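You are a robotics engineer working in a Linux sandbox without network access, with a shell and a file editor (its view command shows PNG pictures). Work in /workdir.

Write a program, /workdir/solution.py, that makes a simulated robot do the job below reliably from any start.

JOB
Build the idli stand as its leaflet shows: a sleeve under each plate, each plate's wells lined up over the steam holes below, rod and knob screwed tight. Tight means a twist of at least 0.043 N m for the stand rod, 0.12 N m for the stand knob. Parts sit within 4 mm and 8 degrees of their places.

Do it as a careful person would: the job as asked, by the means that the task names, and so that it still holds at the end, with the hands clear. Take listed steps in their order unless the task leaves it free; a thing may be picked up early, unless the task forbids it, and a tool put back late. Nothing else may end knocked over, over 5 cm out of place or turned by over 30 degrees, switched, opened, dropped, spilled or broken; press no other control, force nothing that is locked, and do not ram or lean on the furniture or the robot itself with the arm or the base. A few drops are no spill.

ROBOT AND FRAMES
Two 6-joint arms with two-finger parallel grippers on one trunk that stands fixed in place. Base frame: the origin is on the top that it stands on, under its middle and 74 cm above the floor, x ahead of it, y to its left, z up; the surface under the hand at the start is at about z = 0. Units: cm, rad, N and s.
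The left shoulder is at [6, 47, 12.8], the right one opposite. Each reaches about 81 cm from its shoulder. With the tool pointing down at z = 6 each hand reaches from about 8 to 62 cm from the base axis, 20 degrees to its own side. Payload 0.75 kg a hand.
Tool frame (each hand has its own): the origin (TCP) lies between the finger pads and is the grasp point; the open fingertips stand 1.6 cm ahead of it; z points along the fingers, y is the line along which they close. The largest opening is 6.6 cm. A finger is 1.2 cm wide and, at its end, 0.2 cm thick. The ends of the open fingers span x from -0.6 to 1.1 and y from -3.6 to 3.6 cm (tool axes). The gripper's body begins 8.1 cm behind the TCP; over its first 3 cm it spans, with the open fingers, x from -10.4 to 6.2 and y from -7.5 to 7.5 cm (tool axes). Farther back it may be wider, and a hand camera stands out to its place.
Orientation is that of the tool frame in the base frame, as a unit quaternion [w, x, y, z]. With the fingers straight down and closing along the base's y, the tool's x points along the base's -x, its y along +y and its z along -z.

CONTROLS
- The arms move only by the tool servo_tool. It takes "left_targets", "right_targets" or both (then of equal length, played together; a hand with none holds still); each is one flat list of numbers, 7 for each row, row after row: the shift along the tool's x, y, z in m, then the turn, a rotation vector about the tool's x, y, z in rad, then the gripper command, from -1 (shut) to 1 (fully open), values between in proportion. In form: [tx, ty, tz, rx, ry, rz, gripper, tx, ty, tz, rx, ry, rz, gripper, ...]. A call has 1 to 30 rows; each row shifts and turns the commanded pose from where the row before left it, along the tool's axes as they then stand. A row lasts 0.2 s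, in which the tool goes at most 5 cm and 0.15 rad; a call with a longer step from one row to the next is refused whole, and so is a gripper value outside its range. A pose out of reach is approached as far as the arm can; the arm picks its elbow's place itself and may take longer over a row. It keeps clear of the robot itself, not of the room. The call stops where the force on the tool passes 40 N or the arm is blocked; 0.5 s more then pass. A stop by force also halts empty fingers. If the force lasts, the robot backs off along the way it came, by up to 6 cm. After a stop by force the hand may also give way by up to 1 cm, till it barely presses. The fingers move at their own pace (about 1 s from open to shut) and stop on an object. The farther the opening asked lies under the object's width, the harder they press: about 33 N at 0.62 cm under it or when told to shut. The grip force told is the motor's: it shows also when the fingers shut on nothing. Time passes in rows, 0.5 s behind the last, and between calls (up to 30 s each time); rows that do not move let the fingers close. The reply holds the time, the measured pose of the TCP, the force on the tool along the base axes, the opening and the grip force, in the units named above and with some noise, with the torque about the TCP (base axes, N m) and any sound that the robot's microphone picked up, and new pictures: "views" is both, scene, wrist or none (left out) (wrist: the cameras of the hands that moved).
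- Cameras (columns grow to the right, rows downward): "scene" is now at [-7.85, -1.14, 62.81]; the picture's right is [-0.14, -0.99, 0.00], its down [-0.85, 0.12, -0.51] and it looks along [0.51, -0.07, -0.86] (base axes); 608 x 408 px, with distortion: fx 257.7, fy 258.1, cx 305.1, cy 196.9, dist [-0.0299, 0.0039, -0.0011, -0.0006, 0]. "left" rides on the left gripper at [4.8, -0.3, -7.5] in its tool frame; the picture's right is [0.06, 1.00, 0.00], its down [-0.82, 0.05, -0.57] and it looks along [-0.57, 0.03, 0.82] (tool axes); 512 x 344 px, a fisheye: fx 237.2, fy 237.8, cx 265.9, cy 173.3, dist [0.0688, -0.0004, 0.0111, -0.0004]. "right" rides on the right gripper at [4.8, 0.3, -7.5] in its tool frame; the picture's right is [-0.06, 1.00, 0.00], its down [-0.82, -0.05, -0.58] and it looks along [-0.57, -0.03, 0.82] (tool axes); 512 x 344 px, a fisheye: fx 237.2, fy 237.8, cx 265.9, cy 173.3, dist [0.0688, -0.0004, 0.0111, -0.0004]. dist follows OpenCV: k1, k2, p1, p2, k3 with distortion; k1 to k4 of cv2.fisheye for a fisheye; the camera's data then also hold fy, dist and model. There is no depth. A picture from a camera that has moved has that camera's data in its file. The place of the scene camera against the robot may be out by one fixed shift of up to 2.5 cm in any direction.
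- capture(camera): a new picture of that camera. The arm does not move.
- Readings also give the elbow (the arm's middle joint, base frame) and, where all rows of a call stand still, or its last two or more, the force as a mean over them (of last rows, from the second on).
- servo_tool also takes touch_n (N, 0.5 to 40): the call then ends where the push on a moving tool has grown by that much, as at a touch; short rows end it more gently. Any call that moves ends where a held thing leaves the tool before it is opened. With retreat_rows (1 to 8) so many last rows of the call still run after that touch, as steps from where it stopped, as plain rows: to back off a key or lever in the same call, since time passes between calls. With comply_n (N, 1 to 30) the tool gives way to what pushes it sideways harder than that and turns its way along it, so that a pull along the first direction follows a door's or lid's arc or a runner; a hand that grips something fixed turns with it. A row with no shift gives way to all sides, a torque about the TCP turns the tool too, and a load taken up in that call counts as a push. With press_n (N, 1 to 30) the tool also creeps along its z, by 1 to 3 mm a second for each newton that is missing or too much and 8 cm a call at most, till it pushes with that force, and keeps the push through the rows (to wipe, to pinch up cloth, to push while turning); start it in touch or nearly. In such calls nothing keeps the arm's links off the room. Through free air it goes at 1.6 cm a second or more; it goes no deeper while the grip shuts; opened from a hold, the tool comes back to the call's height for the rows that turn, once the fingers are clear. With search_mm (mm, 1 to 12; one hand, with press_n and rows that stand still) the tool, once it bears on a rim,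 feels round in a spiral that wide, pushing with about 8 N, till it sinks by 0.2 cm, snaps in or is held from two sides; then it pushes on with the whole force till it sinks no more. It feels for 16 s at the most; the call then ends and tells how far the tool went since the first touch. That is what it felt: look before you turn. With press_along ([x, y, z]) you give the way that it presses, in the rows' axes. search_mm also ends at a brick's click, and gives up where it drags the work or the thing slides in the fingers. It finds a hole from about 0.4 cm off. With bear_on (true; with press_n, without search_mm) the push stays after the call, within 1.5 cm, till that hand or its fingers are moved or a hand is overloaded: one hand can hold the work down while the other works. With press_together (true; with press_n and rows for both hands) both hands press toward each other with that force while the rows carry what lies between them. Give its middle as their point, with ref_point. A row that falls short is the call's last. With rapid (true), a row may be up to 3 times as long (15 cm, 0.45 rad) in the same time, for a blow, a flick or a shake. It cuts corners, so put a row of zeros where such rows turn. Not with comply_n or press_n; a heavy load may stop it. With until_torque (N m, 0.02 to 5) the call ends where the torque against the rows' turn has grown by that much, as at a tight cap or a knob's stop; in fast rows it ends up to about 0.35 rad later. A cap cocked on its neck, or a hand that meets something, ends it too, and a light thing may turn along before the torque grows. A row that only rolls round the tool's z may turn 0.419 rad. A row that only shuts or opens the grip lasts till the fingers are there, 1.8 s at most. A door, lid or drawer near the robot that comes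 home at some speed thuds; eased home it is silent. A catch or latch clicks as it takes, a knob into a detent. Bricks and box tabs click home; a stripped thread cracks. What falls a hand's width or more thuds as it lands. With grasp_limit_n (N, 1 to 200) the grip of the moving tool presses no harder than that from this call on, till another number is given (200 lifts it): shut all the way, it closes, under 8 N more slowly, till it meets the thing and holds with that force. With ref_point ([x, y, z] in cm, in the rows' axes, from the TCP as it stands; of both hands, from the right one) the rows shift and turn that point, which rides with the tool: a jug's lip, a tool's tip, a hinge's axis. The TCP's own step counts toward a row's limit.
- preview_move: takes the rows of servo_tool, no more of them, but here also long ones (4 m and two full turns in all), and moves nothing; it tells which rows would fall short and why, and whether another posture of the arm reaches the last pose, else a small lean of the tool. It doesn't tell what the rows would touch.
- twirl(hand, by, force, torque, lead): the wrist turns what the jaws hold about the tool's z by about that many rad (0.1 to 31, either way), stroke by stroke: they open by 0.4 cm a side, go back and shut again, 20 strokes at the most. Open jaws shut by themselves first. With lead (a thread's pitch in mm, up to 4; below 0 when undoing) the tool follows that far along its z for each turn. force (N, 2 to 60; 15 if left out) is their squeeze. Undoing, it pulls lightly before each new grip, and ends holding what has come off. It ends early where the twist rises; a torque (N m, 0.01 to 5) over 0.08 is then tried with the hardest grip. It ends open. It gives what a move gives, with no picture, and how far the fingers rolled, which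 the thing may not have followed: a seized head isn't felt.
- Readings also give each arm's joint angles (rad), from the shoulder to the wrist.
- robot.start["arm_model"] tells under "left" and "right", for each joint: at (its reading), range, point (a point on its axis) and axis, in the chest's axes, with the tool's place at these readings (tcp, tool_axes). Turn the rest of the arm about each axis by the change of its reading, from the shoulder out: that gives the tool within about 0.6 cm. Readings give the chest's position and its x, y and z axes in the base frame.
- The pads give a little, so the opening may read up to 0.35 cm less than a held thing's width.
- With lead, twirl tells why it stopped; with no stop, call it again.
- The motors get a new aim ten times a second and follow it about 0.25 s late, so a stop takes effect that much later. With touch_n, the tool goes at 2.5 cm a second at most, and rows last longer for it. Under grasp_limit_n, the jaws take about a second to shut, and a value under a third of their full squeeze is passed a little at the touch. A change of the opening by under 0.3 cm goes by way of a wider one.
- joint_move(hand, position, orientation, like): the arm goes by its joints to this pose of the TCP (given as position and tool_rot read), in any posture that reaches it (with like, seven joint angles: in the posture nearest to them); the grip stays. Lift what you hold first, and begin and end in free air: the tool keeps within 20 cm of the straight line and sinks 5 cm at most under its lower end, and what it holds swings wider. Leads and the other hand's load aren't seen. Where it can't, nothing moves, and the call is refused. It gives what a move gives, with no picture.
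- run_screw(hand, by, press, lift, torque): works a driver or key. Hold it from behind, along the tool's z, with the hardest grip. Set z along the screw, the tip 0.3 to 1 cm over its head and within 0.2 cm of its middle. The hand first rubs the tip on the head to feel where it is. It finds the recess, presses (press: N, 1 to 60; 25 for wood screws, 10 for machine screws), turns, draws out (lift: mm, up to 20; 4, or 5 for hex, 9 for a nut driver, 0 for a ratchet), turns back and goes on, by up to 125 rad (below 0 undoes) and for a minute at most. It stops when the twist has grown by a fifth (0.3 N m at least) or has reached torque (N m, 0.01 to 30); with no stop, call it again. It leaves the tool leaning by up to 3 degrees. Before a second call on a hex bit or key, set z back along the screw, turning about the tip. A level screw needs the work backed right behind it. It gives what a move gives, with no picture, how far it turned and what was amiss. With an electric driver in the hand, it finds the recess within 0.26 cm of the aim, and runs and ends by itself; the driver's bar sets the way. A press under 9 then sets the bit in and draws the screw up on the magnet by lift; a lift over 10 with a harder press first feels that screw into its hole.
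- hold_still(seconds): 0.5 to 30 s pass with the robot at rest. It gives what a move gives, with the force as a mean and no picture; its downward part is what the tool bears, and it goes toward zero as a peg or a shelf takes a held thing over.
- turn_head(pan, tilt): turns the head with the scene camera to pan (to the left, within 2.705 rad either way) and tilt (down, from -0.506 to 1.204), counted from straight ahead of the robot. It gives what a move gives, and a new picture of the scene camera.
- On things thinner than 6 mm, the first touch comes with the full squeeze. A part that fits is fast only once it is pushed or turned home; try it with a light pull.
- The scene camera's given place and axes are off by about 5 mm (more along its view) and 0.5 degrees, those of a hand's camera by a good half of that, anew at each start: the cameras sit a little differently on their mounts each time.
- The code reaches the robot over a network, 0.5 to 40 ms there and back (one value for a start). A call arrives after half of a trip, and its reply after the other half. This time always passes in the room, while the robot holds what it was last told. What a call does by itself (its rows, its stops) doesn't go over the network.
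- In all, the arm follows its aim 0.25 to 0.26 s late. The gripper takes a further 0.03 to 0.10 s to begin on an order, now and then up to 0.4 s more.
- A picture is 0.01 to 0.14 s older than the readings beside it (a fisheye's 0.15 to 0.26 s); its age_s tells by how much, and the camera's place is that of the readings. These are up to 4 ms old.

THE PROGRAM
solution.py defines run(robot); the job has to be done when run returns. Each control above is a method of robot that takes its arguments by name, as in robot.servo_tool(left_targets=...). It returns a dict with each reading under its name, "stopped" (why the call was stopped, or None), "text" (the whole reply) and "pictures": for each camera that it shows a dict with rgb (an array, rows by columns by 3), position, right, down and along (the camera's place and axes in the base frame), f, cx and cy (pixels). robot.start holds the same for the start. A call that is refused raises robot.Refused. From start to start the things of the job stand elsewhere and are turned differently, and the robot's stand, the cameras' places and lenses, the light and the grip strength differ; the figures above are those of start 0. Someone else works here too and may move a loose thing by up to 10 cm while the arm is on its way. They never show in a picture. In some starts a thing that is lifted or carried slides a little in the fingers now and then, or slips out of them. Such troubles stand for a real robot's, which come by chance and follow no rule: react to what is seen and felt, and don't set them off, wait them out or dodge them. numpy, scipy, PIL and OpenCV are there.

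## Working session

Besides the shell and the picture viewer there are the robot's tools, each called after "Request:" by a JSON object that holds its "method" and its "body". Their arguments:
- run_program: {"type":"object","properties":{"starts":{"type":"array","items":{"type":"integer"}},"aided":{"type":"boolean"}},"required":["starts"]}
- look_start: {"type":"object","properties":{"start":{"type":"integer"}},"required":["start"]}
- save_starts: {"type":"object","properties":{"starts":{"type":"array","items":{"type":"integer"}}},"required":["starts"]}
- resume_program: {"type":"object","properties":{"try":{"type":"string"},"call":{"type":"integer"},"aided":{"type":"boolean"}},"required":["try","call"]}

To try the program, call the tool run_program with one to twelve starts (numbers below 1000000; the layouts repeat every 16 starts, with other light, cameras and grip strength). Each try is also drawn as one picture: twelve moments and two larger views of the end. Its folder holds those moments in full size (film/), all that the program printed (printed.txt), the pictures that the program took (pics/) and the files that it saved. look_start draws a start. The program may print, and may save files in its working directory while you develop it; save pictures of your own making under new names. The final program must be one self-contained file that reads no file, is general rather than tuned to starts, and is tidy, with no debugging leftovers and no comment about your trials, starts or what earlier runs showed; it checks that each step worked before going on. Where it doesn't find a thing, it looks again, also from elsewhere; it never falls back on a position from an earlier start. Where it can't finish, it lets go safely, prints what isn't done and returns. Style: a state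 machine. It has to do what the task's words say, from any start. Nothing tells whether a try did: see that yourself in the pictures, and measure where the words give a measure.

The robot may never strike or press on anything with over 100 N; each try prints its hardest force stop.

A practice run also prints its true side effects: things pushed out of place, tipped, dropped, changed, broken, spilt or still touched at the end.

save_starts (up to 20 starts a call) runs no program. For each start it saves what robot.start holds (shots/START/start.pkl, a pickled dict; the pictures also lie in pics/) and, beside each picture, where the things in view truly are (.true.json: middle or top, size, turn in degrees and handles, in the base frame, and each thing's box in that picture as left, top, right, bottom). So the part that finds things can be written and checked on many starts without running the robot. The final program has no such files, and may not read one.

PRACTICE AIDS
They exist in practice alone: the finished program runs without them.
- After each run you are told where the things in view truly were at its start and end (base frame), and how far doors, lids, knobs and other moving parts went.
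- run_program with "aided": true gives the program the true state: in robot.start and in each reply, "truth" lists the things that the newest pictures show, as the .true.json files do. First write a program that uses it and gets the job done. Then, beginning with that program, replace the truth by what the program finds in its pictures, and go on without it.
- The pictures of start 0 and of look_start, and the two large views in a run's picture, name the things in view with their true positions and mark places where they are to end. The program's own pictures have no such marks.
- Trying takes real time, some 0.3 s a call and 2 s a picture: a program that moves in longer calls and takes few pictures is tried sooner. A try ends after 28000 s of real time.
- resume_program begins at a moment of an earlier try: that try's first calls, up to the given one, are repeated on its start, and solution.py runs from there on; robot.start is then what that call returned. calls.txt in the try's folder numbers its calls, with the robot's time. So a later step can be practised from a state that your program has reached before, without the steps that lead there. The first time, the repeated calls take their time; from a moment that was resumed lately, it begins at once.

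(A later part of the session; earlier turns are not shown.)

```bash
cd /workdir && cat src/30_model.py src/40_parts.py src/42_things.py
```

```text
# ------------------------------------------------------------------------------ arm geometry

UPPER_ARM, FOREARM, HAND = np.hypot(30, 6), 30.0, 19.97
ELBOW_BEND = np.arctan2(6, 30)
DOWN = np.diag([-1.0, 1.0, -1.0])
WRIST_TO_TOOL = about(1, -np.pi / 2) @ DOWN
SHOULDER = {"left": np.array([6, 47, 12.8]), "right": np.array([6, -47, 12.8])}
JOINT_SIGN = {"left": np.array([-1, 1, 1, -1, 1, -1]), "right": np.ones(6)}
JOINT_LOW = np.array([-2.9, -1.7, 0.42, -2.6, 0.2, -2.9])
JOINT_HIGH = np.array([2.9, 1.15, 2.9, 2.6, 2.05, 2.9])
CAMERA_MOUNT = {"left": nudge([-0.490, -0.461, 1.459, 4.74, -0.31, -7.45]),
                "right": nudge([-0.468, -0.498, 1.575, 4.74, 0.30, -7.45])}
FULL_OPENING = 6.6


def chain(joints):
    """Elbow, wrist, tool pose and joint axes of an ideal arm whose shoulder is the origin."""
    q = np.moveaxis(np.asarray(joints, float), -1, 0)
    waist = about(2, q[0])
    elbow = (waist @ about(1, q[1] + ELBOW_BEND - np.pi / 2))[..., 0] * UPPER_ARM
    forearm = waist @ about(1, q[1] + q[2] - np.pi / 2) @ about(0, q[3])
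    wrist = elbow + forearm[..., 0] * FOREARM
    hand = forearm @ about(1, q[4]) @ about(0, q[5])
    axes = [waist[..., 2], waist[..., 1], waist[..., 1], forearm[..., 0], forearm[..., 1], hand[..., 0]]
    return elbow, wrist, pose(wrist + hand[..., 0] * HAND, hand @ WRIST_TO_TOOL), np.stack(axes, -2)


def solve_chain(tool):
    """The joints of the ideal arm for a tool pose; not a number where it is out of reach."""
    wrist = tool[..., :3, 3] - tool[..., :3, 2] * HAND
    reach = norm(wrist, axis=-1)
    cosine = (reach ** 2 - UPPER_ARM ** 2 - FOREARM ** 2) / (2 * UPPER_ARM * FOREARM)
    bend = np.where(cosine < 1, np.arccos(np.clip(cosine, -1, 1)), np.nan)
    rise = np.arcsin(wrist[..., 2] / reach) + np.arctan2(FOREARM * np.sin(bend),
                                                         UPPER_ARM + FOREARM * np.cos(bend))
    waist = np.arctan2(wrist[..., 1], wrist[..., 0])
    forearm = about(2, waist) @ about(1, bend - rise)
    m = np.swapaxes(forearm, -1, -2) @ tool[..., :3, :3] @ WRIST_TO_TOOL.T
    return np.stack([waist, np.pi / 2 - ELBOW_BEND - rise, bend + ELBOW_BEND,
                     np.arctan2(m[..., 1, 0], -m[..., 2, 0]), np.arccos(np.clip(m[..., 0, 0], -1, 1)),
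                     np.arctan2(m[..., 0, 1], m[..., 0, 2])], -1)


def weight_on(joints):
    """Roughly the torque (N m) that the arm's own weight puts on each joint."""
    elbow, wrist, tool, axes = chain(joints)
    hand = 0.8 * 0.4 * (tool[..., :3, 3] - wrist)
    forearm = hand + (0.8 + 0.3) * (wrist - elbow)
    whole = forearm + (0.8 + 0.6 + 0.25) * elbow
    levers = np.stack([whole, whole, forearm, hand, hand, hand], -2)
    return 0.0981 * (np.cross(levers, -Z) * axes).sum(-1)


def within_range(joints):
    return ((joints > JOINT_LOW) & (joints < JOINT_HIGH)).all(-1)


class ArmModel:
    """Where tool and camera truly are for given readings.  Its numbers are the joints' offsets
    (6), their give under load (6), the error of the arm's base (6) and of the camera's mount (6)."""

    SPREAD = np.r_[np.array([1.5, 1.2, 1.2, 4, 1.5, 3, 0.01, 0.12, 0.2, 0.7, 0.7, 0.01,
                             0.3, 0.3, 0.3]) * DEG, 0.5, 0.5, 0.4, [0.3 * DEG] * 3, [0.3] * 3]

    def __init__(self, side, numbers=np.zeros(24)):
        self.side, self.numbers = side, numbers
        self.base = shifted(nudge(numbers[12:18]), SHOULDER[side])
        self.mount = CAMERA_MOUNT[side] @ nudge(numbers[18:])

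    def error(self, joints):
        return self.numbers[:6] + self.numbers[6:12] * weight_on(joints)

    def tool(self, joints):
        return self.base @ chain(joints + self.error(joints))[2]

    def camera(self, joints):
        return self.tool(joints) @ self.mount

    def joints_for(self, tool):
        ideal = solve_chain(inverse(self.base) @ tool)
        return ideal - self.error(ideal - self.error(ideal))


# ----------------------------------------------------------------------- the shapes of things
# Each part's frame lies in the middle of its underside, with z up along its hole.

PLATE_RADIUS, PLATE_HEIGHT, PLATE_FLOOR, PLATE_WALL, PLATE_HOLE = 6.98, 2.4, 1.52, 0.27, 0.505
WELL_OFFSET, WELL_RADIUS, WELL_STEP = 3.85, 2.55, 120 * DEG
WELLS = [WELL_OFFSET * level(i * WELL_STEP) + PLATE_FLOOR * Z for i in range(3)]
FOOT_RADIUS, FOOT_RIM, FOOT_FLOOR, FOOT_WALL = 5.8, 1.13, 0.38, 0.3
BOSS_RADIUS, BOSS_TOP, BOSS_HOLE = 1.32, 1.8, 0.36
SLEEVE_RADIUS, SLEEVE_HEIGHT, SLEEVE_HOLE = 1.1, 2.8, 0.4
ROD_RADIUS, ROD_LENGTH, THREAD_RADIUS, TIP_LENGTH, STUB_LENGTH = 0.4, 21.1, 0.3, 1.2, 1.2
KNOB_RADIUS, KNOB_HEIGHT, KNOB_BRIM, KNOB_CROWN, NECK_RADIUS, NECK_HEIGHT = 1.44, 3.2, 2.86, 1.06, 0.81, 1.76
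BOARD, SOCKET, SOCKET_RADIUS, SOCKET_TOP = np.array([9.25, 4.2, 1.0]), np.array([-7.1, 0, 0]), 1.25, 4.0
PEGS, PEG_RADIUS, PEG_TOP = list(itertools.product((-2.8, 2.2, 7.2), (-2.4, 2.4))), 0.35, 2.2
LEAFLET_WIDTH, LEAFLET_LENGTH, LEAFLET_LEAN = 42.0, 31.5, 29 * DEG


def plate_outline(eye):
    floor = np.vstack([circle(well, WELL_RADIUS, 40, BRIGHT) for well in WELLS]
                      + [circle(PLATE_FLOOR * Z, PLATE_HOLE, 12, DARK)])
    return np.vstack([floor[behind(eye, floor, PLATE_HEIGHT, PLATE_RADIUS - PLATE_WALL - 0.2)],
                      far_arc(eye, PLATE_HEIGHT, PLATE_RADIUS, 36, BRIGHT, 2.8)])


def boss_outline(eye):
    return np.vstack([circle(BOSS_TOP * Z, BOSS_RADIUS, 24, EITHER),
                      limbs(eye, BOSS_RADIUS, FOOT_FLOOR + 0.2, BOSS_TOP - 0.2, 4, EITHER),
                      near_arc(eye, FOOT_FLOOR, BOSS_RADIUS, 8, EITHER)])


def foot_outline(eye):
    return np.vstack([circle(FOOT_RIM * Z, FOOT_RADIUS, 72, BRIGHT), boss_outline(eye)])


def sleeve_outline(eye):
    outline = [barrel(eye, SLEEVE_RADIUS, 0, SLEEVE_HEIGHT, 10, EITHER)]
    end = np.clip(eye[2], 0, SLEEVE_HEIGHT)
    if abs(eye[2] - end) > 0.15 * norm(eye):
        outline += [near_arc(eye, end, SLEEVE_RADIUS, 10, EITHER), circle(end * Z, SLEEVE_HOLE, 14, DARK)]
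    return np.vstack(outline)


def sleeve_side(eye):
    """The half of a sleeve's side that faces the eye."""
    ends = [near_arc(eye, height, SLEEVE_RADIUS - 0.1, 10, BRIGHT, 2.2) for height in (0, SLEEVE_HEIGHT)]
    ends[0][:, 6:9], ends[1][:, 6:9] = -Z, Z
    return np.vstack([limbs(eye, SLEEVE_RADIUS - 0.1, 0.2, SLEEVE_HEIGHT - 0.2, 10, BRIGHT), *ends])


def knob_outline(eye):
    steep = eye[2] - KNOB_HEIGHT > np.hypot(*eye[:2])
    top = far_arc(eye, *((KNOB_BRIM, KNOB_RADIUS) if steep else (KNOB_HEIGHT, KNOB_CROWN)), 10, DARK, 1.8)
    chin = near_arc(eye, NECK_HEIGHT, KNOB_RADIUS, 14, DARK, 2.8)
    top[:, 8], chin[:, 8] = 1, -1
    neck = barrel(eye, NECK_RADIUS, 0, NECK_HEIGHT, 8, DARK)
    neck = neck[(neck[:, 2] < NECK_HEIGHT) & ~behind(eye, neck, NECK_HEIGHT, KNOB_RADIUS + 0.15)]
    if len(neck):
        chin = chin[abs(chin[:, :3] @ level(heading(eye) + np.pi / 2)) > NECK_RADIUS]
    return np.vstack([limbs(eye, KNOB_RADIUS, NECK_HEIGHT + 0.1, KNOB_BRIM - 0.1, 5, DARK), top, chin, neck,
                      near_arc(eye, KNOB_HEIGHT, KNOB_CROWN, 6, BRIGHT, 2.0)])


def stub_outline(eye, shaft=2.5):
    """The upper end of the rod with so much of its shaft; the frame lies in its top."""
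    return np.vstack([far_arc(eye, -0.02, THREAD_RADIUS - 0.06, 8, EITHER),
                      limbs(eye, THREAD_RADIUS, -0.85, -0.15, 8, EITHER),
                      near_arc(eye, -STUB_LENGTH - 0.05, ROD_RADIUS, 5 * (shaft > 0), EITHER),
                      limbs(eye, ROD_RADIUS, -STUB_LENGTH - shaft, -STUB_LENGTH - 0.1, int(4 * shaft), EITHER)])


def tip_outline(eye, shaft=4.0):
    """The lower end of the rod with so much of its shaft."""
    return np.vstack([limbs(eye, THREAD_RADIUS, 0.1, TIP_LENGTH - 0.35, 6, EITHER),
                      near_arc(eye, 0.03, THREAD_RADIUS - 0.02, 8, EITHER),
                      near_arc(eye, TIP_LENGTH, ROD_RADIUS - 0.02, 5, EITHER),
                      limbs(eye, ROD_RADIUS, TIP_LENGTH + 0.1, TIP_LENGTH + shaft, int(4 * shaft), EITHER)])


def board_outline(eye):
    corners = [BOARD * (i, j, 1) for i, j in ((1, 1), (-1, 1), (-1, -1), (1, -1))]
    return np.vstack([line(a, b, unit((a + b) * (1, 1, 0)), int(2 * norm(b - a)), BRIGHT)
                      for a, b in zip(corners, corners[1:] + corners[:1])])


def socket_outline(eye):
    return np.vstack([barrel(eye, SOCKET_RADIUS, BOARD[2], SOCKET_TOP, 10, EITHER),
                      near_arc(eye, SOCKET_TOP, SOCKET_RADIUS, 10, BRIGHT)])


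def leaflet_outline(eye):
    left, up = LEAFLET_WIDTH / 2 * Y + 0.3 * Z, 0.7 * LEAFLET_LENGTH * about(1, LEAFLET_LEAN) @ Z
    right = left * (1, -1, 1)
    return np.vstack([line(left, right, -Z, 40, BRIGHT), line(left, left + up, Y, 20, BRIGHT),
                      line(right, right + up, -Y, 20, BRIGHT)])


OUTLINES = {"plate": plate_outline, "sleeve": sleeve_outline, "knob": knob_outline, "foot": foot_outline}


def finger_outline(opening):
    """The edges of the fingertips that the hand's camera sees, in the tool's frame."""
    edges = []
    for side in (-1, 1):
        y = opening / 2 - 0.01
        edges += [line((-0.101, side * (y + 0.014), 1.4), (-1.56, side * (y + 0.35), -3.4), -X, 20, DARK),
                  line((0.11, side * y, 1.6), (0.76, side * y, 1.6), Z, 8, DARK),
                  line((1.017, side * (y + 0.19), 1.3), (1.701, side * (y + 1.06), -1.6), X, 14, DARK)]
    return np.vstack(edges)


def finger_hulls(opening):
    """Convex bodies, in the tool's frame, that together cover the fingers in the hand's picture."""
    hulls = []
    for side in (-1, 1):
        def section(z, back, front, inner, outer):
            return [(x, side * (opening / 2 + y), z) for x in (back, front) for y in (inner, outer)]
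        tip, waist = section(1.6, -0.05, 0.95, 0, 0.2), section(-2.0, -1.15, 1.85, 0.2, 1.6)
        root = section(-6.9, -2.6, 3.2, 0.5, 4.4)
        hulls += [np.array(tip + waist), np.array(waist + root)]
    return hulls


# A solid is an upright box whose sides are pushed out by a radius: middle (3), half size (3), radius.

def cylinder(radius, low, high, x=0.0, y=0.0):
    return [x, y, (low + high) / 2, 0, 0, (high - low) / 2, radius]


def box(low, high):
    return [*(np.add(low, high) / 2), *(np.subtract(high, low) / 2), 0]


def surface(solid):
    """Points whose hull is the solid."""
    core = np.array(list(itertools.product(np.linspace(-1, 1, 7), repeat=3))) * solid[3:6]
    ring = solid[6] * level(np.arange(16 if solid[6] else 1) * np.pi / 8)
    return (np.unique(core, axis=0)[:, None] + ring + solid[:3]).reshape(-1, 3)


BODIES = {
    "plate": [cylinder(PLATE_RADIUS, 0, PLATE_HEIGHT)],
    "sleeve": [cylinder(SLEEVE_RADIUS, 0, SLEEVE_HEIGHT)],
    "knob": [cylinder(KNOB_RADIUS, 0, KNOB_HEIGHT)],
    "foot": [cylinder(FOOT_RADIUS, 0, FOOT_RIM), cylinder(BOSS_RADIUS, 0, BOSS_TOP)],
    "rod": [cylinder(ROD_RADIUS, 0, ROD_LENGTH)],
    "holder": [box(BOARD * (-1, -1, 0), BOARD), cylinder(SOCKET_RADIUS, 0, SOCKET_TOP, *SOCKET[:2])]
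              + [cylinder(PEG_RADIUS, 0, PEG_TOP, *peg) for peg in PEGS],
    "leaflet": [box((0, -LEAFLET_WIDTH / 2, 0), (6, LEAFLET_WIDTH / 2, LEAFLET_LENGTH))],
    "wall": [box((0, -200, -20), (40, 200, 200))],
    "mast": [cylinder(5.1, 0, 3.4), cylinder(4.4, 0, 6.5), cylinder(3.6, 0, 11)],
    "pole": [cylinder(3.2, 10 * i, 10 * i + 10, 0.8 - 1.6 * i) for i in range(1, 7)],
    "pedestal": [cylinder(11, 0, 7), cylinder(7, 0, 19)],
}


@dataclass(eq=False)
class Thing:
    kind: str
    pose: np.ndarray
    close: bool = False      # whether a hand's camera has seen it from near by
    failures: int = 0

    @property
    def body(self):
        return np.array(BODIES[self.kind])

    @property
    def middle(self):
        return carry(self.pose, self.body[0, :3])

    @property
    def upright(self):
        return self.pose[2, 2] > 0.9
```

```bash
cd /workdir && cat src/45_finding.py src/50_calibration.py
```

```text
# ------------------------------------------------------------------------------ finding things

def summed(values, weights):
    return cv2.filter2D(values.astype(np.float32), -1, weights.astype(np.float32), borderType=cv2.BORDER_CONSTANT)


def likeness(picture, known, template, mask):
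    """Normalised correlation of a template, centred on each point, over the known points only."""
    picture = (picture - picture[known].mean()) * known
    count = np.maximum(summed(known, mask), 1)
    mean, level_of = summed(picture, mask) / count, summed(known, template * mask) / count
    joint = summed(picture, template * mask) / count - mean * level_of
    spread = np.maximum(summed(picture ** 2, mask) / count - mean ** 2, 0) + 100
    own = np.maximum(summed(known, template ** 2 * mask) / count - level_of ** 2, 0) + 0.01
    return joint / np.sqrt(spread * own) * np.minimum(1, count / mask.sum() / 0.7)


def peaks(score, least, spacing, most):
    """Rows and columns of the highest points of a map that lie some pixels apart."""
    score = score.astype(np.float32)
    for _ in range(most):
        row, column = np.unravel_index(score.argmax(), score.shape)
        if score[row, column] < least:
            return
        yield row, column
        cv2.circle(score, (int(column), int(row)), int(spacing), -1.0, -1)


def grid_over(area, step):
    return np.arange(area[0], area[1], step), np.arange(area[2], area[3], step)


def find_plates(view, area, rough=False):
    """The plates that lie on the table within (x from, x to, y from, y to)."""
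    step = 0.4
    xs, ys = grid_over(area, step)
    picture, known = view.plan(view.smooth[..., 0], xs, ys, PLATE_FLOOR)
    if known.sum() < 500:
        return []
    u, v = np.meshgrid(*[np.arange(-20, 21) * step] * 2, indexing="ij")
    yaws, maps = np.arange(0, WELL_STEP, 10 * DEG), []
    for yaw in yaws:
        wells = np.min([np.hypot(u - w[0], v - w[1]) for w in WELLS @ about(2, yaw).T], 0) < WELL_RADIUS
        template = np.maximum(wells, 0.25 * (np.hypot(u, v) < PLATE_RADIUS))
        maps.append(likeness(picture, known, template, np.hypot(u, v) < 7.6))
    found, tilt = [], (4 if rough else 1) * DEG
    for row, column in peaks(np.max(maps, 0), 0.55, 9 / step, 8):
        guess = standing(xs[row], ys[column], 0, yaws[np.argmax([m[row, column] for m in maps])])
        slack = [tilt, tilt, 8 * DEG, 1, 1, 1.5 if rough else 0.3]
        fit = match(view, plate_outline, guess, slack, (8, 5, 3, 2, 1.5, 1.5))
        if fit.quality > 0.6 and fit.shown > 0.5:
            found.append(fit)
    return found


def around(place, reach):
    return place[0] - reach, place[0] + reach, place[1] - reach, place[1] + reach


def grey_spots(view, area, radius, height, least):
    """Places where a grey disc of this radius seems to lie at this height, with colour round it."""
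    step = radius / 5
    xs, ys = grid_over(area, step)
    grey, known = view.plan(view.grey, xs, ys, height)
    beyond = [(line - eye) * height / (view.eye[2] - height) + line for line, eye in zip((xs, ys), view.eye)]
    known &= np.outer(*[(far > line[0] + 1) & (far < line[-1] - 1) for far, line in zip(beyond, (xs, ys))])
    off = np.hypot(*np.meshgrid(*[np.arange(-9, 10) / 5] * 2))
    means = []
    for mask in (off < 0.95, (off > 1.25) & (off < 1.8)):
        count = summed(known, mask)
        means.append(summed(grey * known, mask) / np.maximum(count, 0.6 * mask.sum()))
    score = np.where(known & (count > 0.3 * mask.sum()), means[0] - means[1], 0)
    return [np.array([xs[row], ys[column], height]) for row, column in peaks(score, least, 10, 20)]


def find_foot(view, area):
    fits = [seek(view, foot_outline, standing(*place[:2]), upright_within(0.7, 0.2))
            for place in grey_spots(view, area, FOOT_RADIUS, FOOT_RIM, 0.5)]
    return max((fit for fit in fits if fit.quality > 0.45 and fit.shown > 0.5),
               key=lambda fit: fit.quality, default=None)


def support(holder, place):
    """The height of what a thing at this place rests on."""
    return BOARD[2] * bool(holder and (abs(carry(inverse(holder.pose), place)[:2]) < BOARD[:2] + 0.1).all())


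# The ways in which small parts rest: kind, radius and height of its grey spot, and its poses.
LYING = [standing(0, 0, 0, yaw) @ pose((-SLEEVE_HEIGHT / 2, 0, SLEEVE_RADIUS), about(1, np.pi / 2))
         for yaw in np.arange(0, np.pi, 30 * DEG)]
RESTS = [("sleeve", SLEEVE_RADIUS, SLEEVE_HEIGHT, [np.eye(4)]), ("knob", 1.8, 2.2, [np.eye(4)]),
         ("sleeve", 1.5, 1.3, LYING)]


def rate(view, clear, kind, guess, face):
    """Matches a small part that rests on a level top and whose grey face lies so high above
    that.  Returns a mark up to 1, the kind and the match."""
    if guess[2, 2] < 0.5:
        fit = seek(clear.greyed(), sleeve_side, guess, [10 * DEG, 0.3 * DEG, 0.3 * DEG, 0.15, 0.35, 0.35])
        eye = inverse(fit.local)[:3, 3]
        return 0.72 * scores(fit.view, sleeve_side(eye), fit.pose, max(1.5, 80 / norm(eye))), kind, fit
    fit = seek(view, OUTLINES[kind], guess, upright_within(0.45, 0.15))
    grey = sample(view.grey, view.project(carry(fit.pose, circle(face * Z, 0.65, 8, EITHER)[:, :3]))).mean()
    return fit.quality * min(fit.shown + 0.2, 1) * min(grey + 0.4, 1), kind, fit


def find_small_parts(view, area, others, holder):
    """The sleeves and knobs that lie between the other things, each as its kind and its match."""
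    clear, rated, found = view.without(others), [], []
    for kind, radius, height, poses in RESTS:
        for spot, floor in itertools.product(grey_spots(clear, area, radius, height, 0.3), (0, BOARD[2])):
            place = spot + (view.eye - spot) * floor / (view.eye[2] - height)
            if floor in [support(holder, place + 0.7 * level(i * np.pi / 2)) for i in range(4)]:
                rated += [rate(view, clear, kind, standing(*place[:2], floor) @ rest, height) for rest in poses]
    for mark, kind, fit in sorted(rated, key=lambda entry: -entry[0]):
        sight = carry(fit.local, 1.5 * Z)
        if mark > 0.55 and all(norm(np.cross(sight, unit(carry(other.local, 1.5 * Z)))) > 1.9 for _, other in found):
            found.append((kind, fit)); fit.mark = mark
    return found


def find_holder(view, area):
    xs, ys = grid_over(area, 0.4)
    wood, known = view.plan(view.wood, xs, ys, BOARD[2])
    count, labels, stats, _ = cv2.connectedComponentsWithStats(((wood > 0.5) & known).astype(np.uint8))
    if count < 2:
        return None
    rows, columns = np.nonzero(labels == 1 + stats[1:, cv2.CC_STAT_AREA].argmax())
    points = np.stack([xs[rows], ys[columns]], 1)
    yaw = heading(np.linalg.eigh(np.cov(points.T))[1][:, 1])
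    fit = match(view, board_outline, standing(*points.mean(0), 0, yaw), [0.1 * DEG, 0.1 * DEG, 5 * DEG, 1, 1, 0.1])
    ends = [fit.pose @ standing(0, 0, 0, spin) for spin in (0, np.pi)]
    sockets = [end @ pose(SOCKET) for end in ends]
    marks = [scores(view, socket_outline(carry(inverse(socket), view.eye)), socket) for socket in sockets]
    return Thing("holder", ends[int(np.argmax(marks))]) if fit.quality > 0.4 else None


def find_leaflet(view, area):
    xs, ys = grid_over(area, 1.0)
    guesses = standing(xs[:, None, None], ys[:, None], 0, np.arange(-12, 13, 3) * DEG).reshape(-1, 4, 4)
    guess = guesses[scores(view, leaflet_outline(X)[::2], guesses, 2.5).argmax()]
    fit = match(view, leaflet_outline, guess, [0.1 * DEG, 1 * DEG, 3 * DEG, 1, 1, 0.1])
    return Thing("leaflet", fit.pose @ pose(axes=about(1, LEAFLET_LEAN))) if fit.quality > 0.4 else None


def find_table(view):
    """The area that the table takes up."""
    xs, ys = grid_over((-15, 100, -100, 100), 0.5)
    blue, known = view.plan(view.blue, xs, ys, 0.0)
    top = cv2.morphologyEx(((blue > 0.5) & known).astype(np.uint8), cv2.MORPH_OPEN, np.ones((5, 5))) > 0
    rows, columns = xs[top.sum(1) > 30], ys[top.sum(0) > 30]
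    return (rows.min() + 2, rows.max(), columns.min(), columns.max()) if len(rows) and len(columns) else None


# -------------------------------------------------------------------------------- calibration

def whitening(fit):
    """The matrix that turns the error of a match into independent errors of spread 1."""
    eye = inverse(fit.local)[:3, 3]
    wobble = np.block([[np.eye(3), np.zeros((3, 3))], [np.cross(np.eye(3), eye), np.eye(3)]])
    wobble = wobble * np.r_[[0.05 * DEG] * 3, [0.02] * 3]
    spread = np.linalg.inv(fit.weight + 1e-3 * np.eye(6)) + wobble @ wobble.T
    return np.linalg.cholesky(np.linalg.inv(spread)).T


class Calibration:
    """Fits the models of both arms and the scene camera's pose to sightings of plates."""

    SCENE_SPREAD = np.r_[[0.6 * DEG] * 3, [1.5] * 3]

    def __init__(self):
        self.models = {side: ArmModel(side) for side in SHOULDER}
        self.scene = np.zeros(6)
        self.marks = []          # x, y and turn of each plate
        self.sightings = []      # camera, joints or told pose, plate, its pose in the camera, whitening
        self.fingers = []        # side, pose of the tool in the camera, whitening

    def scene_pose(self, told, numbers=None):
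        numbers = self.scene if numbers is None else numbers
        return pose(told[..., :3, 3] + numbers[3:], turn(numbers[:3]) @ told[..., :3, :3])

    def add_fingers(self, side, fit):
        self.fingers.append((side, fit.local, whitening(fit)))

    def add_plate(self, fit, tolerance):
        """Notes a sighting as one of the nearest known plate, or else of a new one."""
        place, yaw = fit.pose[:3, 3], heading(fit.pose[:, 0])
        gaps = [apart(place, mark) + 7 * abs(wrap(yaw - mark[2], WELL_STEP)) for mark in self.marks]
        if not gaps or min(gaps) > tolerance:
            self.marks.append(np.array([place[0], place[1], yaw]))
            gaps.append(0)
        index = int(np.argmin(gaps))
        spin = standing(0, 0, 0, WELL_STEP * round((self.marks[index][2] - yaw) / WELL_STEP))
        view = fit.view
        self.sightings.append((view.arm, view.told if view.arm is None else view.joints, index,
                               fit.local @ spin, whitening(fit) @ np.kron(np.eye(2), spin[:3, :3])))

    def solve(self):
        """Returns by how many spreads each sighting still misses."""
        cameras = ["left", "right", None]
        groups = [[np.array(column) for column in zip(*[s[1:] for s in self.sightings if s[0] == name])]
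                  for name in cameras]
        spread = np.r_[ArmModel.SPREAD, ArmModel.SPREAD, self.SCENE_SPREAD]

        def unpack(numbers):
            own = numbers[:54] * spread
            return ({"left": ArmModel("left", own[:24]), "right": ArmModel("right", own[24:48])},
                    own[48:], numbers[54:].reshape(-1, 3))

        def misses(numbers):
            models, scene, marks = unpack(numbers)
            plates, out = pose(marks * [1, 1, 0], about(2, marks[:, 2])), []
            for name, group in zip(cameras, groups):
                if group:
                    state, index, local, white = group
                    camera = models[name].camera(state) if name else self.scene_pose(state, scene)
                    out.append((white @ nudge_of(inverse(camera @ local) @ plates[index])[..., None])[..., 0])
            out += [[white @ nudge_of(inverse(models[side].mount @ local))]
                    for side, local, white in self.fingers]
            return np.vstack(out)

        def residuals(numbers, softness):
            miss = misses(numbers)
            size = (miss ** 2).sum(1, keepdims=True) / softness ** 2 + 1e-12
            return np.r_[(miss * np.sqrt(np.log1p(size) / size)).ravel(), numbers[:54]]

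        numbers = np.r_[np.r_[self.models["left"].numbers, self.models["right"].numbers, self.scene] / spread,
                        np.ravel(self.marks)]
        for softness in (40, 4):
            numbers = least_squares(residuals, numbers, args=(softness,), x_scale="jac",
                                    ftol=1e-4, max_nfev=12).x
        self.models, self.scene, marks = unpack(numbers)
        self.marks = list(marks)
        return norm(misses(numbers), axis=1)
```

```bash
cd /workdir && cat src/55_room.py src/60_arm.py
```

```text
# ------------------------------------------------------------------------------ keeping clear
# Arms and what they carry are taken as balls: middle (3) and radius.

FINGER_BALLS = [(0.5, 0.1, 1.15, 0.6), (0.4, 0.3, 0.1, 0.9), (0.35, 0.6, -1.5, 1.4),
                (0.3, 1.0, -3.5, 2.0), (0.3, 1.9, -6.2, 2.9)]
PALM_BALLS = ([(x, y, -9.35, 2.2) for x in (-1.3, 1.3) for y in (-6, -3, 0, 3, 6)]
              + [(4.5, 0, -8.7, 2.6), (-5, 0, -12, 3.0), (-7.2, 0, -12, 3.0), (-9.4, 0, -12, 3.2)]
              + [(0, 0, z, 3.8) for z in (-13, -17, -20.5)])
PART_BALLS = {
    "sleeve": [(0, 0, z, 1.25) for z in (0.8, 2.0)],
    "knob": [(0, 0, 0.7, 0.9), (0, 0, 2.3, 1.6)],
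    "rod": [(0, 0, z, 0.8) for z in np.linspace(0.7, ROD_LENGTH - 0.7, 15)],
    "plate": [(*radius * level(angle)[:2], 1.2, 1.5) for radius, count in ((5.7, 18), (3, 8), (0, 1))
              for angle in np.arange(count) * 2 * np.pi / count],
    "foot": [(*5 * level(angle)[:2], 0.6, 0.95) for angle in np.arange(20) * np.pi / 10],
}
LEVERS = np.array([50, 50, 40, 20, 22, 12])      # about how far a turn of each joint moves the hand


def hand_balls(opening, load=None):
    """The balls of a hand and its load in the tool's frame, those that may touch the table first."""
    balls = [(x, side * (opening / 2 + y), z, r) for x, y, z, r in FINGER_BALLS for side in (-1, 1)]
    if load:
        balls = [(*carry(load.pose, ball[:3]), ball[3]) for ball in PART_BALLS[load.kind]] + balls
    return np.array(balls + PALM_BALLS)


def arm_balls(model, joints, balls):
    """The middles and radii of a hand's balls and of those of its forearm, in the base frame."""
    elbow, wrist, tool, _ = chain(joints + model.error(joints))
    forearm = elbow[..., None, :] + np.linspace(0, 0.85, 6)[:, None] * (wrist - elbow)[..., None, :]
    return (carry(model.base, np.concatenate([carry(tool, balls[:, :3]), forearm], -2)),
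            np.r_[balls[:, 3], 5, [3.6] * 5])


def sweep(start, end):
    return norm((end - start) * LEVERS, axis=-1)


def strain(joints):
    """Grows toward the ends of the joints' ranges."""
    share = (2 * joints - JOINT_LOW - JOINT_HIGH) / (JOINT_HIGH - JOINT_LOW)
    return 2 * (share ** 6).sum(-1) + 0.15 * joints[..., 3] ** 2


class Room:
    """What one arm, with its fingers so far open and a load posed in its tool's frame, must
    keep clear of: the things, the other arm and the table."""

    def __init__(self, arm, things, opening, load=None):
        self.model, self.balls = arm.model, hand_balls(opening, load)
        self.low = len(self.balls) - len(PALM_BALLS) - 4
        solids = [(inverse(thing.pose @ pose(solid[:3])), solid[3:]) for thing in things for solid in thing.body]
        self.frames, self.sizes = (np.array(column, np.float32) for column in zip(*solids))
        other = arm.other
        self.other = arm_balls(other.model, other.joints, hand_balls(other.opening, other.load))

    def gaps(self, points):
        """How far points are from the nearest thing."""
        local = np.asarray(points, np.float32) @ self.frames[:, :3, :3].transpose(2, 1, 0).reshape(3, -1)
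        out = abs(local.reshape(*local.shape[:-1], 3, -1) + self.frames[:, :3, 3].T) - self.sizes[:, :3].T
        flat = np.hypot(np.maximum(out[..., 0, :], 0), np.maximum(out[..., 1, :], 0)) - self.sizes[:, 3]
        high = out[..., 2, :]
        return (np.hypot(np.maximum(flat, 0), np.maximum(high, 0)) + np.minimum(np.maximum(flat, high), 0)).min(-1)

    def clearance(self, joints, floor=None):
        """The least gap in each posture.  Unless a floor is given, fingers and load may go
        down to the table."""
        middles, radii = arm_balls(self.model, joints, self.balls)
        over = middles[..., 2] - (floor or 0)
        if floor is None:
            over[..., :self.low] += 3
        beside = (cdist(middles.reshape(-1, 3), self.other[0]) - self.other[1]).min(1).reshape(over.shape) - 1
        return (np.minimum(np.minimum(self.gaps(middles), over), beside) - radii).min(-1)

    def cost(self, tools, least=0.5):
        """How awkward each tool pose is; infinite if it is out of reach or too close to something."""
        joints = self.model.joints_for(tools)
        cost, reached = np.full(joints.shape[:-1], np.inf), within_range(joints)
        if reached.any():
            gap = self.clearance(joints[reached])
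            cost[reached] = np.where(gap > least, strain(joints[reached]) + 3 * np.exp(least - gap), np.inf)
        return cost

    def in_sight(self, eyes, point, size):
        """From which eyes nothing hides a thing of this size at the point."""
        near = point + size * unit(eyes - point)
        return self.gaps(np.linspace(near, eyes, 24)).min(0) > 0.2

    def route(self, start, goal, margin):
        """Postures that lead from one to another with a margin, which may shrink toward the ends."""
        floor = KNOB_HEIGHT
        ends = np.array([start, goal])
        tight = self.clearance(ends, floor)

        def is_free(postures):
            eased = tight[:, None] - 0.15 + 0.12 * np.maximum(sweep(ends[:, None], postures) - 4, 0)
            return self.clearance(postures, floor) >= np.minimum(margin, eased.min(0))

        tools, chance = self.model.tool(ends), np.random.default_rng(0)
        asides = [self.model.joints_for(move) for by in (4, 8, 14)
                  for move in (raised(tools, by), tools @ pose(-by * Z))]
        for spread in (0.25, 0.45, 0.7):
            shares = np.clip(chance.uniform(-0.2, 1.2, (160, 1)), 0, 1)
            nodes = np.vstack(asides + [start + shares * (goal - start) + chance.normal(0, spread, (160, 6))])
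            nodes = nodes[within_range(nodes)]
            nodes = np.vstack([ends, nodes[is_free(nodes)]])
            lengths, checked = sweep(nodes[:, None], nodes) + 12, set()
            for _ in range(250):
                before = dijkstra(lengths, indices=1, return_predecessors=True)[1]
                way = [0]
                while before[way[-1]] >= 0:
                    way.append(before[way[-1]])
                if len(way) == 1:
                    break
                for i, j in zip(way, way[1:]):
                    if (i, j) not in checked and not is_free(
                            np.linspace(nodes[i], nodes[j], int(lengths[i, j] / 1.5))).all():
                        lengths[i, j] = lengths[j, i] = 0
                        break
                    checked.add((i, j))
                else:
                    return nodes[way[1:]]
        raise Trouble("there is no free way")


# --------------------------------------------------------------------------------------- arms

class Rig:
    """The robot with its latest readings."""

    def __init__(self, robot):
        self.robot, self.reading = robot, robot.start
        self.calibration = Calibration()
        self.arms = {side: Arm(self, side) for side in SHOULDER}

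    def call(self, control, **arguments):
        try:
            reply = getattr(self.robot, control)(**arguments)
        except self.robot.Refused as refusal:
            raise Trouble(f"{control} was refused: {refusal}") from refusal
        if "left_position" in reply:
            self.reading = reply
        return reply

    def scene_view(self):
        view = View(self.call("capture", camera="scene")["pictures"]["scene"])
        view.pose = self.calibration.scene_pose(view.told)
        return view


class Arm:
    """Moves one arm.  A path is a list of joint readings that the arm is to pass."""

    PLAY = np.array([0.003, 0.010, 0.009, 0.003, 0.005, 0.003])

    def __init__(self, rig, side):
        self.rig, self.side = rig, side
        self.aim = self.told            # the commanded pose, seen from the shoulder
        self.bias = np.zeros(6)         # lead of the command over a joint that friction does not hold
        self.grip = 1.0

    def read(self, name):
        return self.rig.reading[f"{self.side}_{name}"]

    @property
    def told(self):
        return pose(self.read("position") - SHOULDER[self.side],
                    Rotation.from_quat(np.roll(self.read("tool_rot"), -1)).as_matrix())

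    @property
    def joints(self):
        return solve_chain(self.told)

    @property
    def model(self):
        return self.rig.calibration.models[self.side]

    @property
    def tool(self):
        return self.model.tool(self.joints)

    @property
    def opening(self):
        return self.read("grip_width")

    def view(self):
        view = View(self.rig.call("capture", camera=self.side)["pictures"][self.side])
        view.arm, view.joints = self.side, self.joints
        view.pose = self.model.camera(view.joints)
        for hull in finger_hulls(self.opening):
            view.cover(carry(inverse(self.model.mount), hull))
        return view

    def send(self, aims, **options):
        """Commands the tool through poses, one to a row; tells whether all rows ran."""
        rows = []
        for aim in aims:
            step = nudge_of(inverse(self.aim) @ aim)
            parts = int(max(norm(step[:3]) / 0.145, norm(step[3:]) / 4.8)) + 1
            for part in range(parts):
                rows.append([*(turn(-step[:3] * part / parts) @ step[3:] / parts / 100), *(step[:3] / parts), self.grip])
            self.aim = aim
        for first in range(0, len(rows), 30):
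            targets = {f"{self.side}_targets": np.ravel(rows[first:first + 30]).tolist()}
            reply = self.rig.call("servo_tool", **targets, **options)
            if reply["stopped"] or any("out of reach" in key for key in reply):
                self.forget_aim()
                return False
        return True

    def forget_aim(self):
        """After a stop the robot commands the pose that it measures."""
        self.aim, self.bias = self.told, np.zeros(6)

    def follow(self, path, speed=20.0, free=True, **options):
        """Runs along a path at so many cm a second and eases into its end.  Friction makes each
        joint trail its command, so the command leads by as much; moves in free air teach the rest."""
        path = np.vstack([self.joints, path])
        fine = np.vstack([np.linspace(a, b, 12, endpoint=False) for a, b in zip(path, path[1:])] + [path[-1]])
        tools = chain(fine)[2]
        steps = nudge_of(inverse(tools[:-1]) @ tools[1:])
        cost = np.maximum(norm(steps[:, 3:], axis=1) / (0.2 * speed),
                          norm(steps[:, :3], axis=1) / min(0.13, 0.012 * speed))
        spent = np.r_[0, np.cumsum(cost + 1e-9)]
        pace = np.ones(int(spent[-1] + 1.9))
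        pace[-2:] = [0.65, 0.25][-len(pace):]
        marks = np.r_[0, np.cumsum(pace) / pace.sum() * spent[-1]]
        rows = np.stack([np.interp(marks, spent, column) for column in fine.T], 1)
        ways = np.sign(np.diff(rows, axis=0))
        moving = np.ptp(rows, axis=0) > 0.0005
        commands = np.where(moving, rows[1:] + self.bias + ways * self.PLAY, solve_chain(self.aim))
        done = self.send(chain(commands)[2], **options)
        if done and free:
            self.bias = self.bias + 0.6 * np.clip(path[-1] - self.joints, -0.02, 0.02) * moving
        return done

    def straight(self, goal, start=None):
        """The path along a straight line to a true pose."""
        start = self.tool if start is None else start
        way = turn_of(goal[:3, :3] @ start[:3, :3].T)
        count = int(max(norm(goal[:3, 3] - start[:3, 3]) / 1.5, norm(way) / 0.1)) + 1
        share = np.linspace(0, 1, count + 1)[1:, None]
        tools = pose(start[:3, 3] + share * (goal[:3, 3] - start[:3, 3]), turn(share * way) @ start[:3, :3])
        path = self.model.joints_for(tools)
        if np.isnan(path).any():
            raise Trouble("a pose is out of reach")
        return path

    def slide(self, goal, speed=8.0, **options):
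        return self.follow(self.straight(goal), speed, **options)

    def set_opening(self, opening, **options):
        self.grip = float(np.clip(2 * opening / FULL_OPENING - 1, -1, 1))
        return self.send([self.aim], **options)
```

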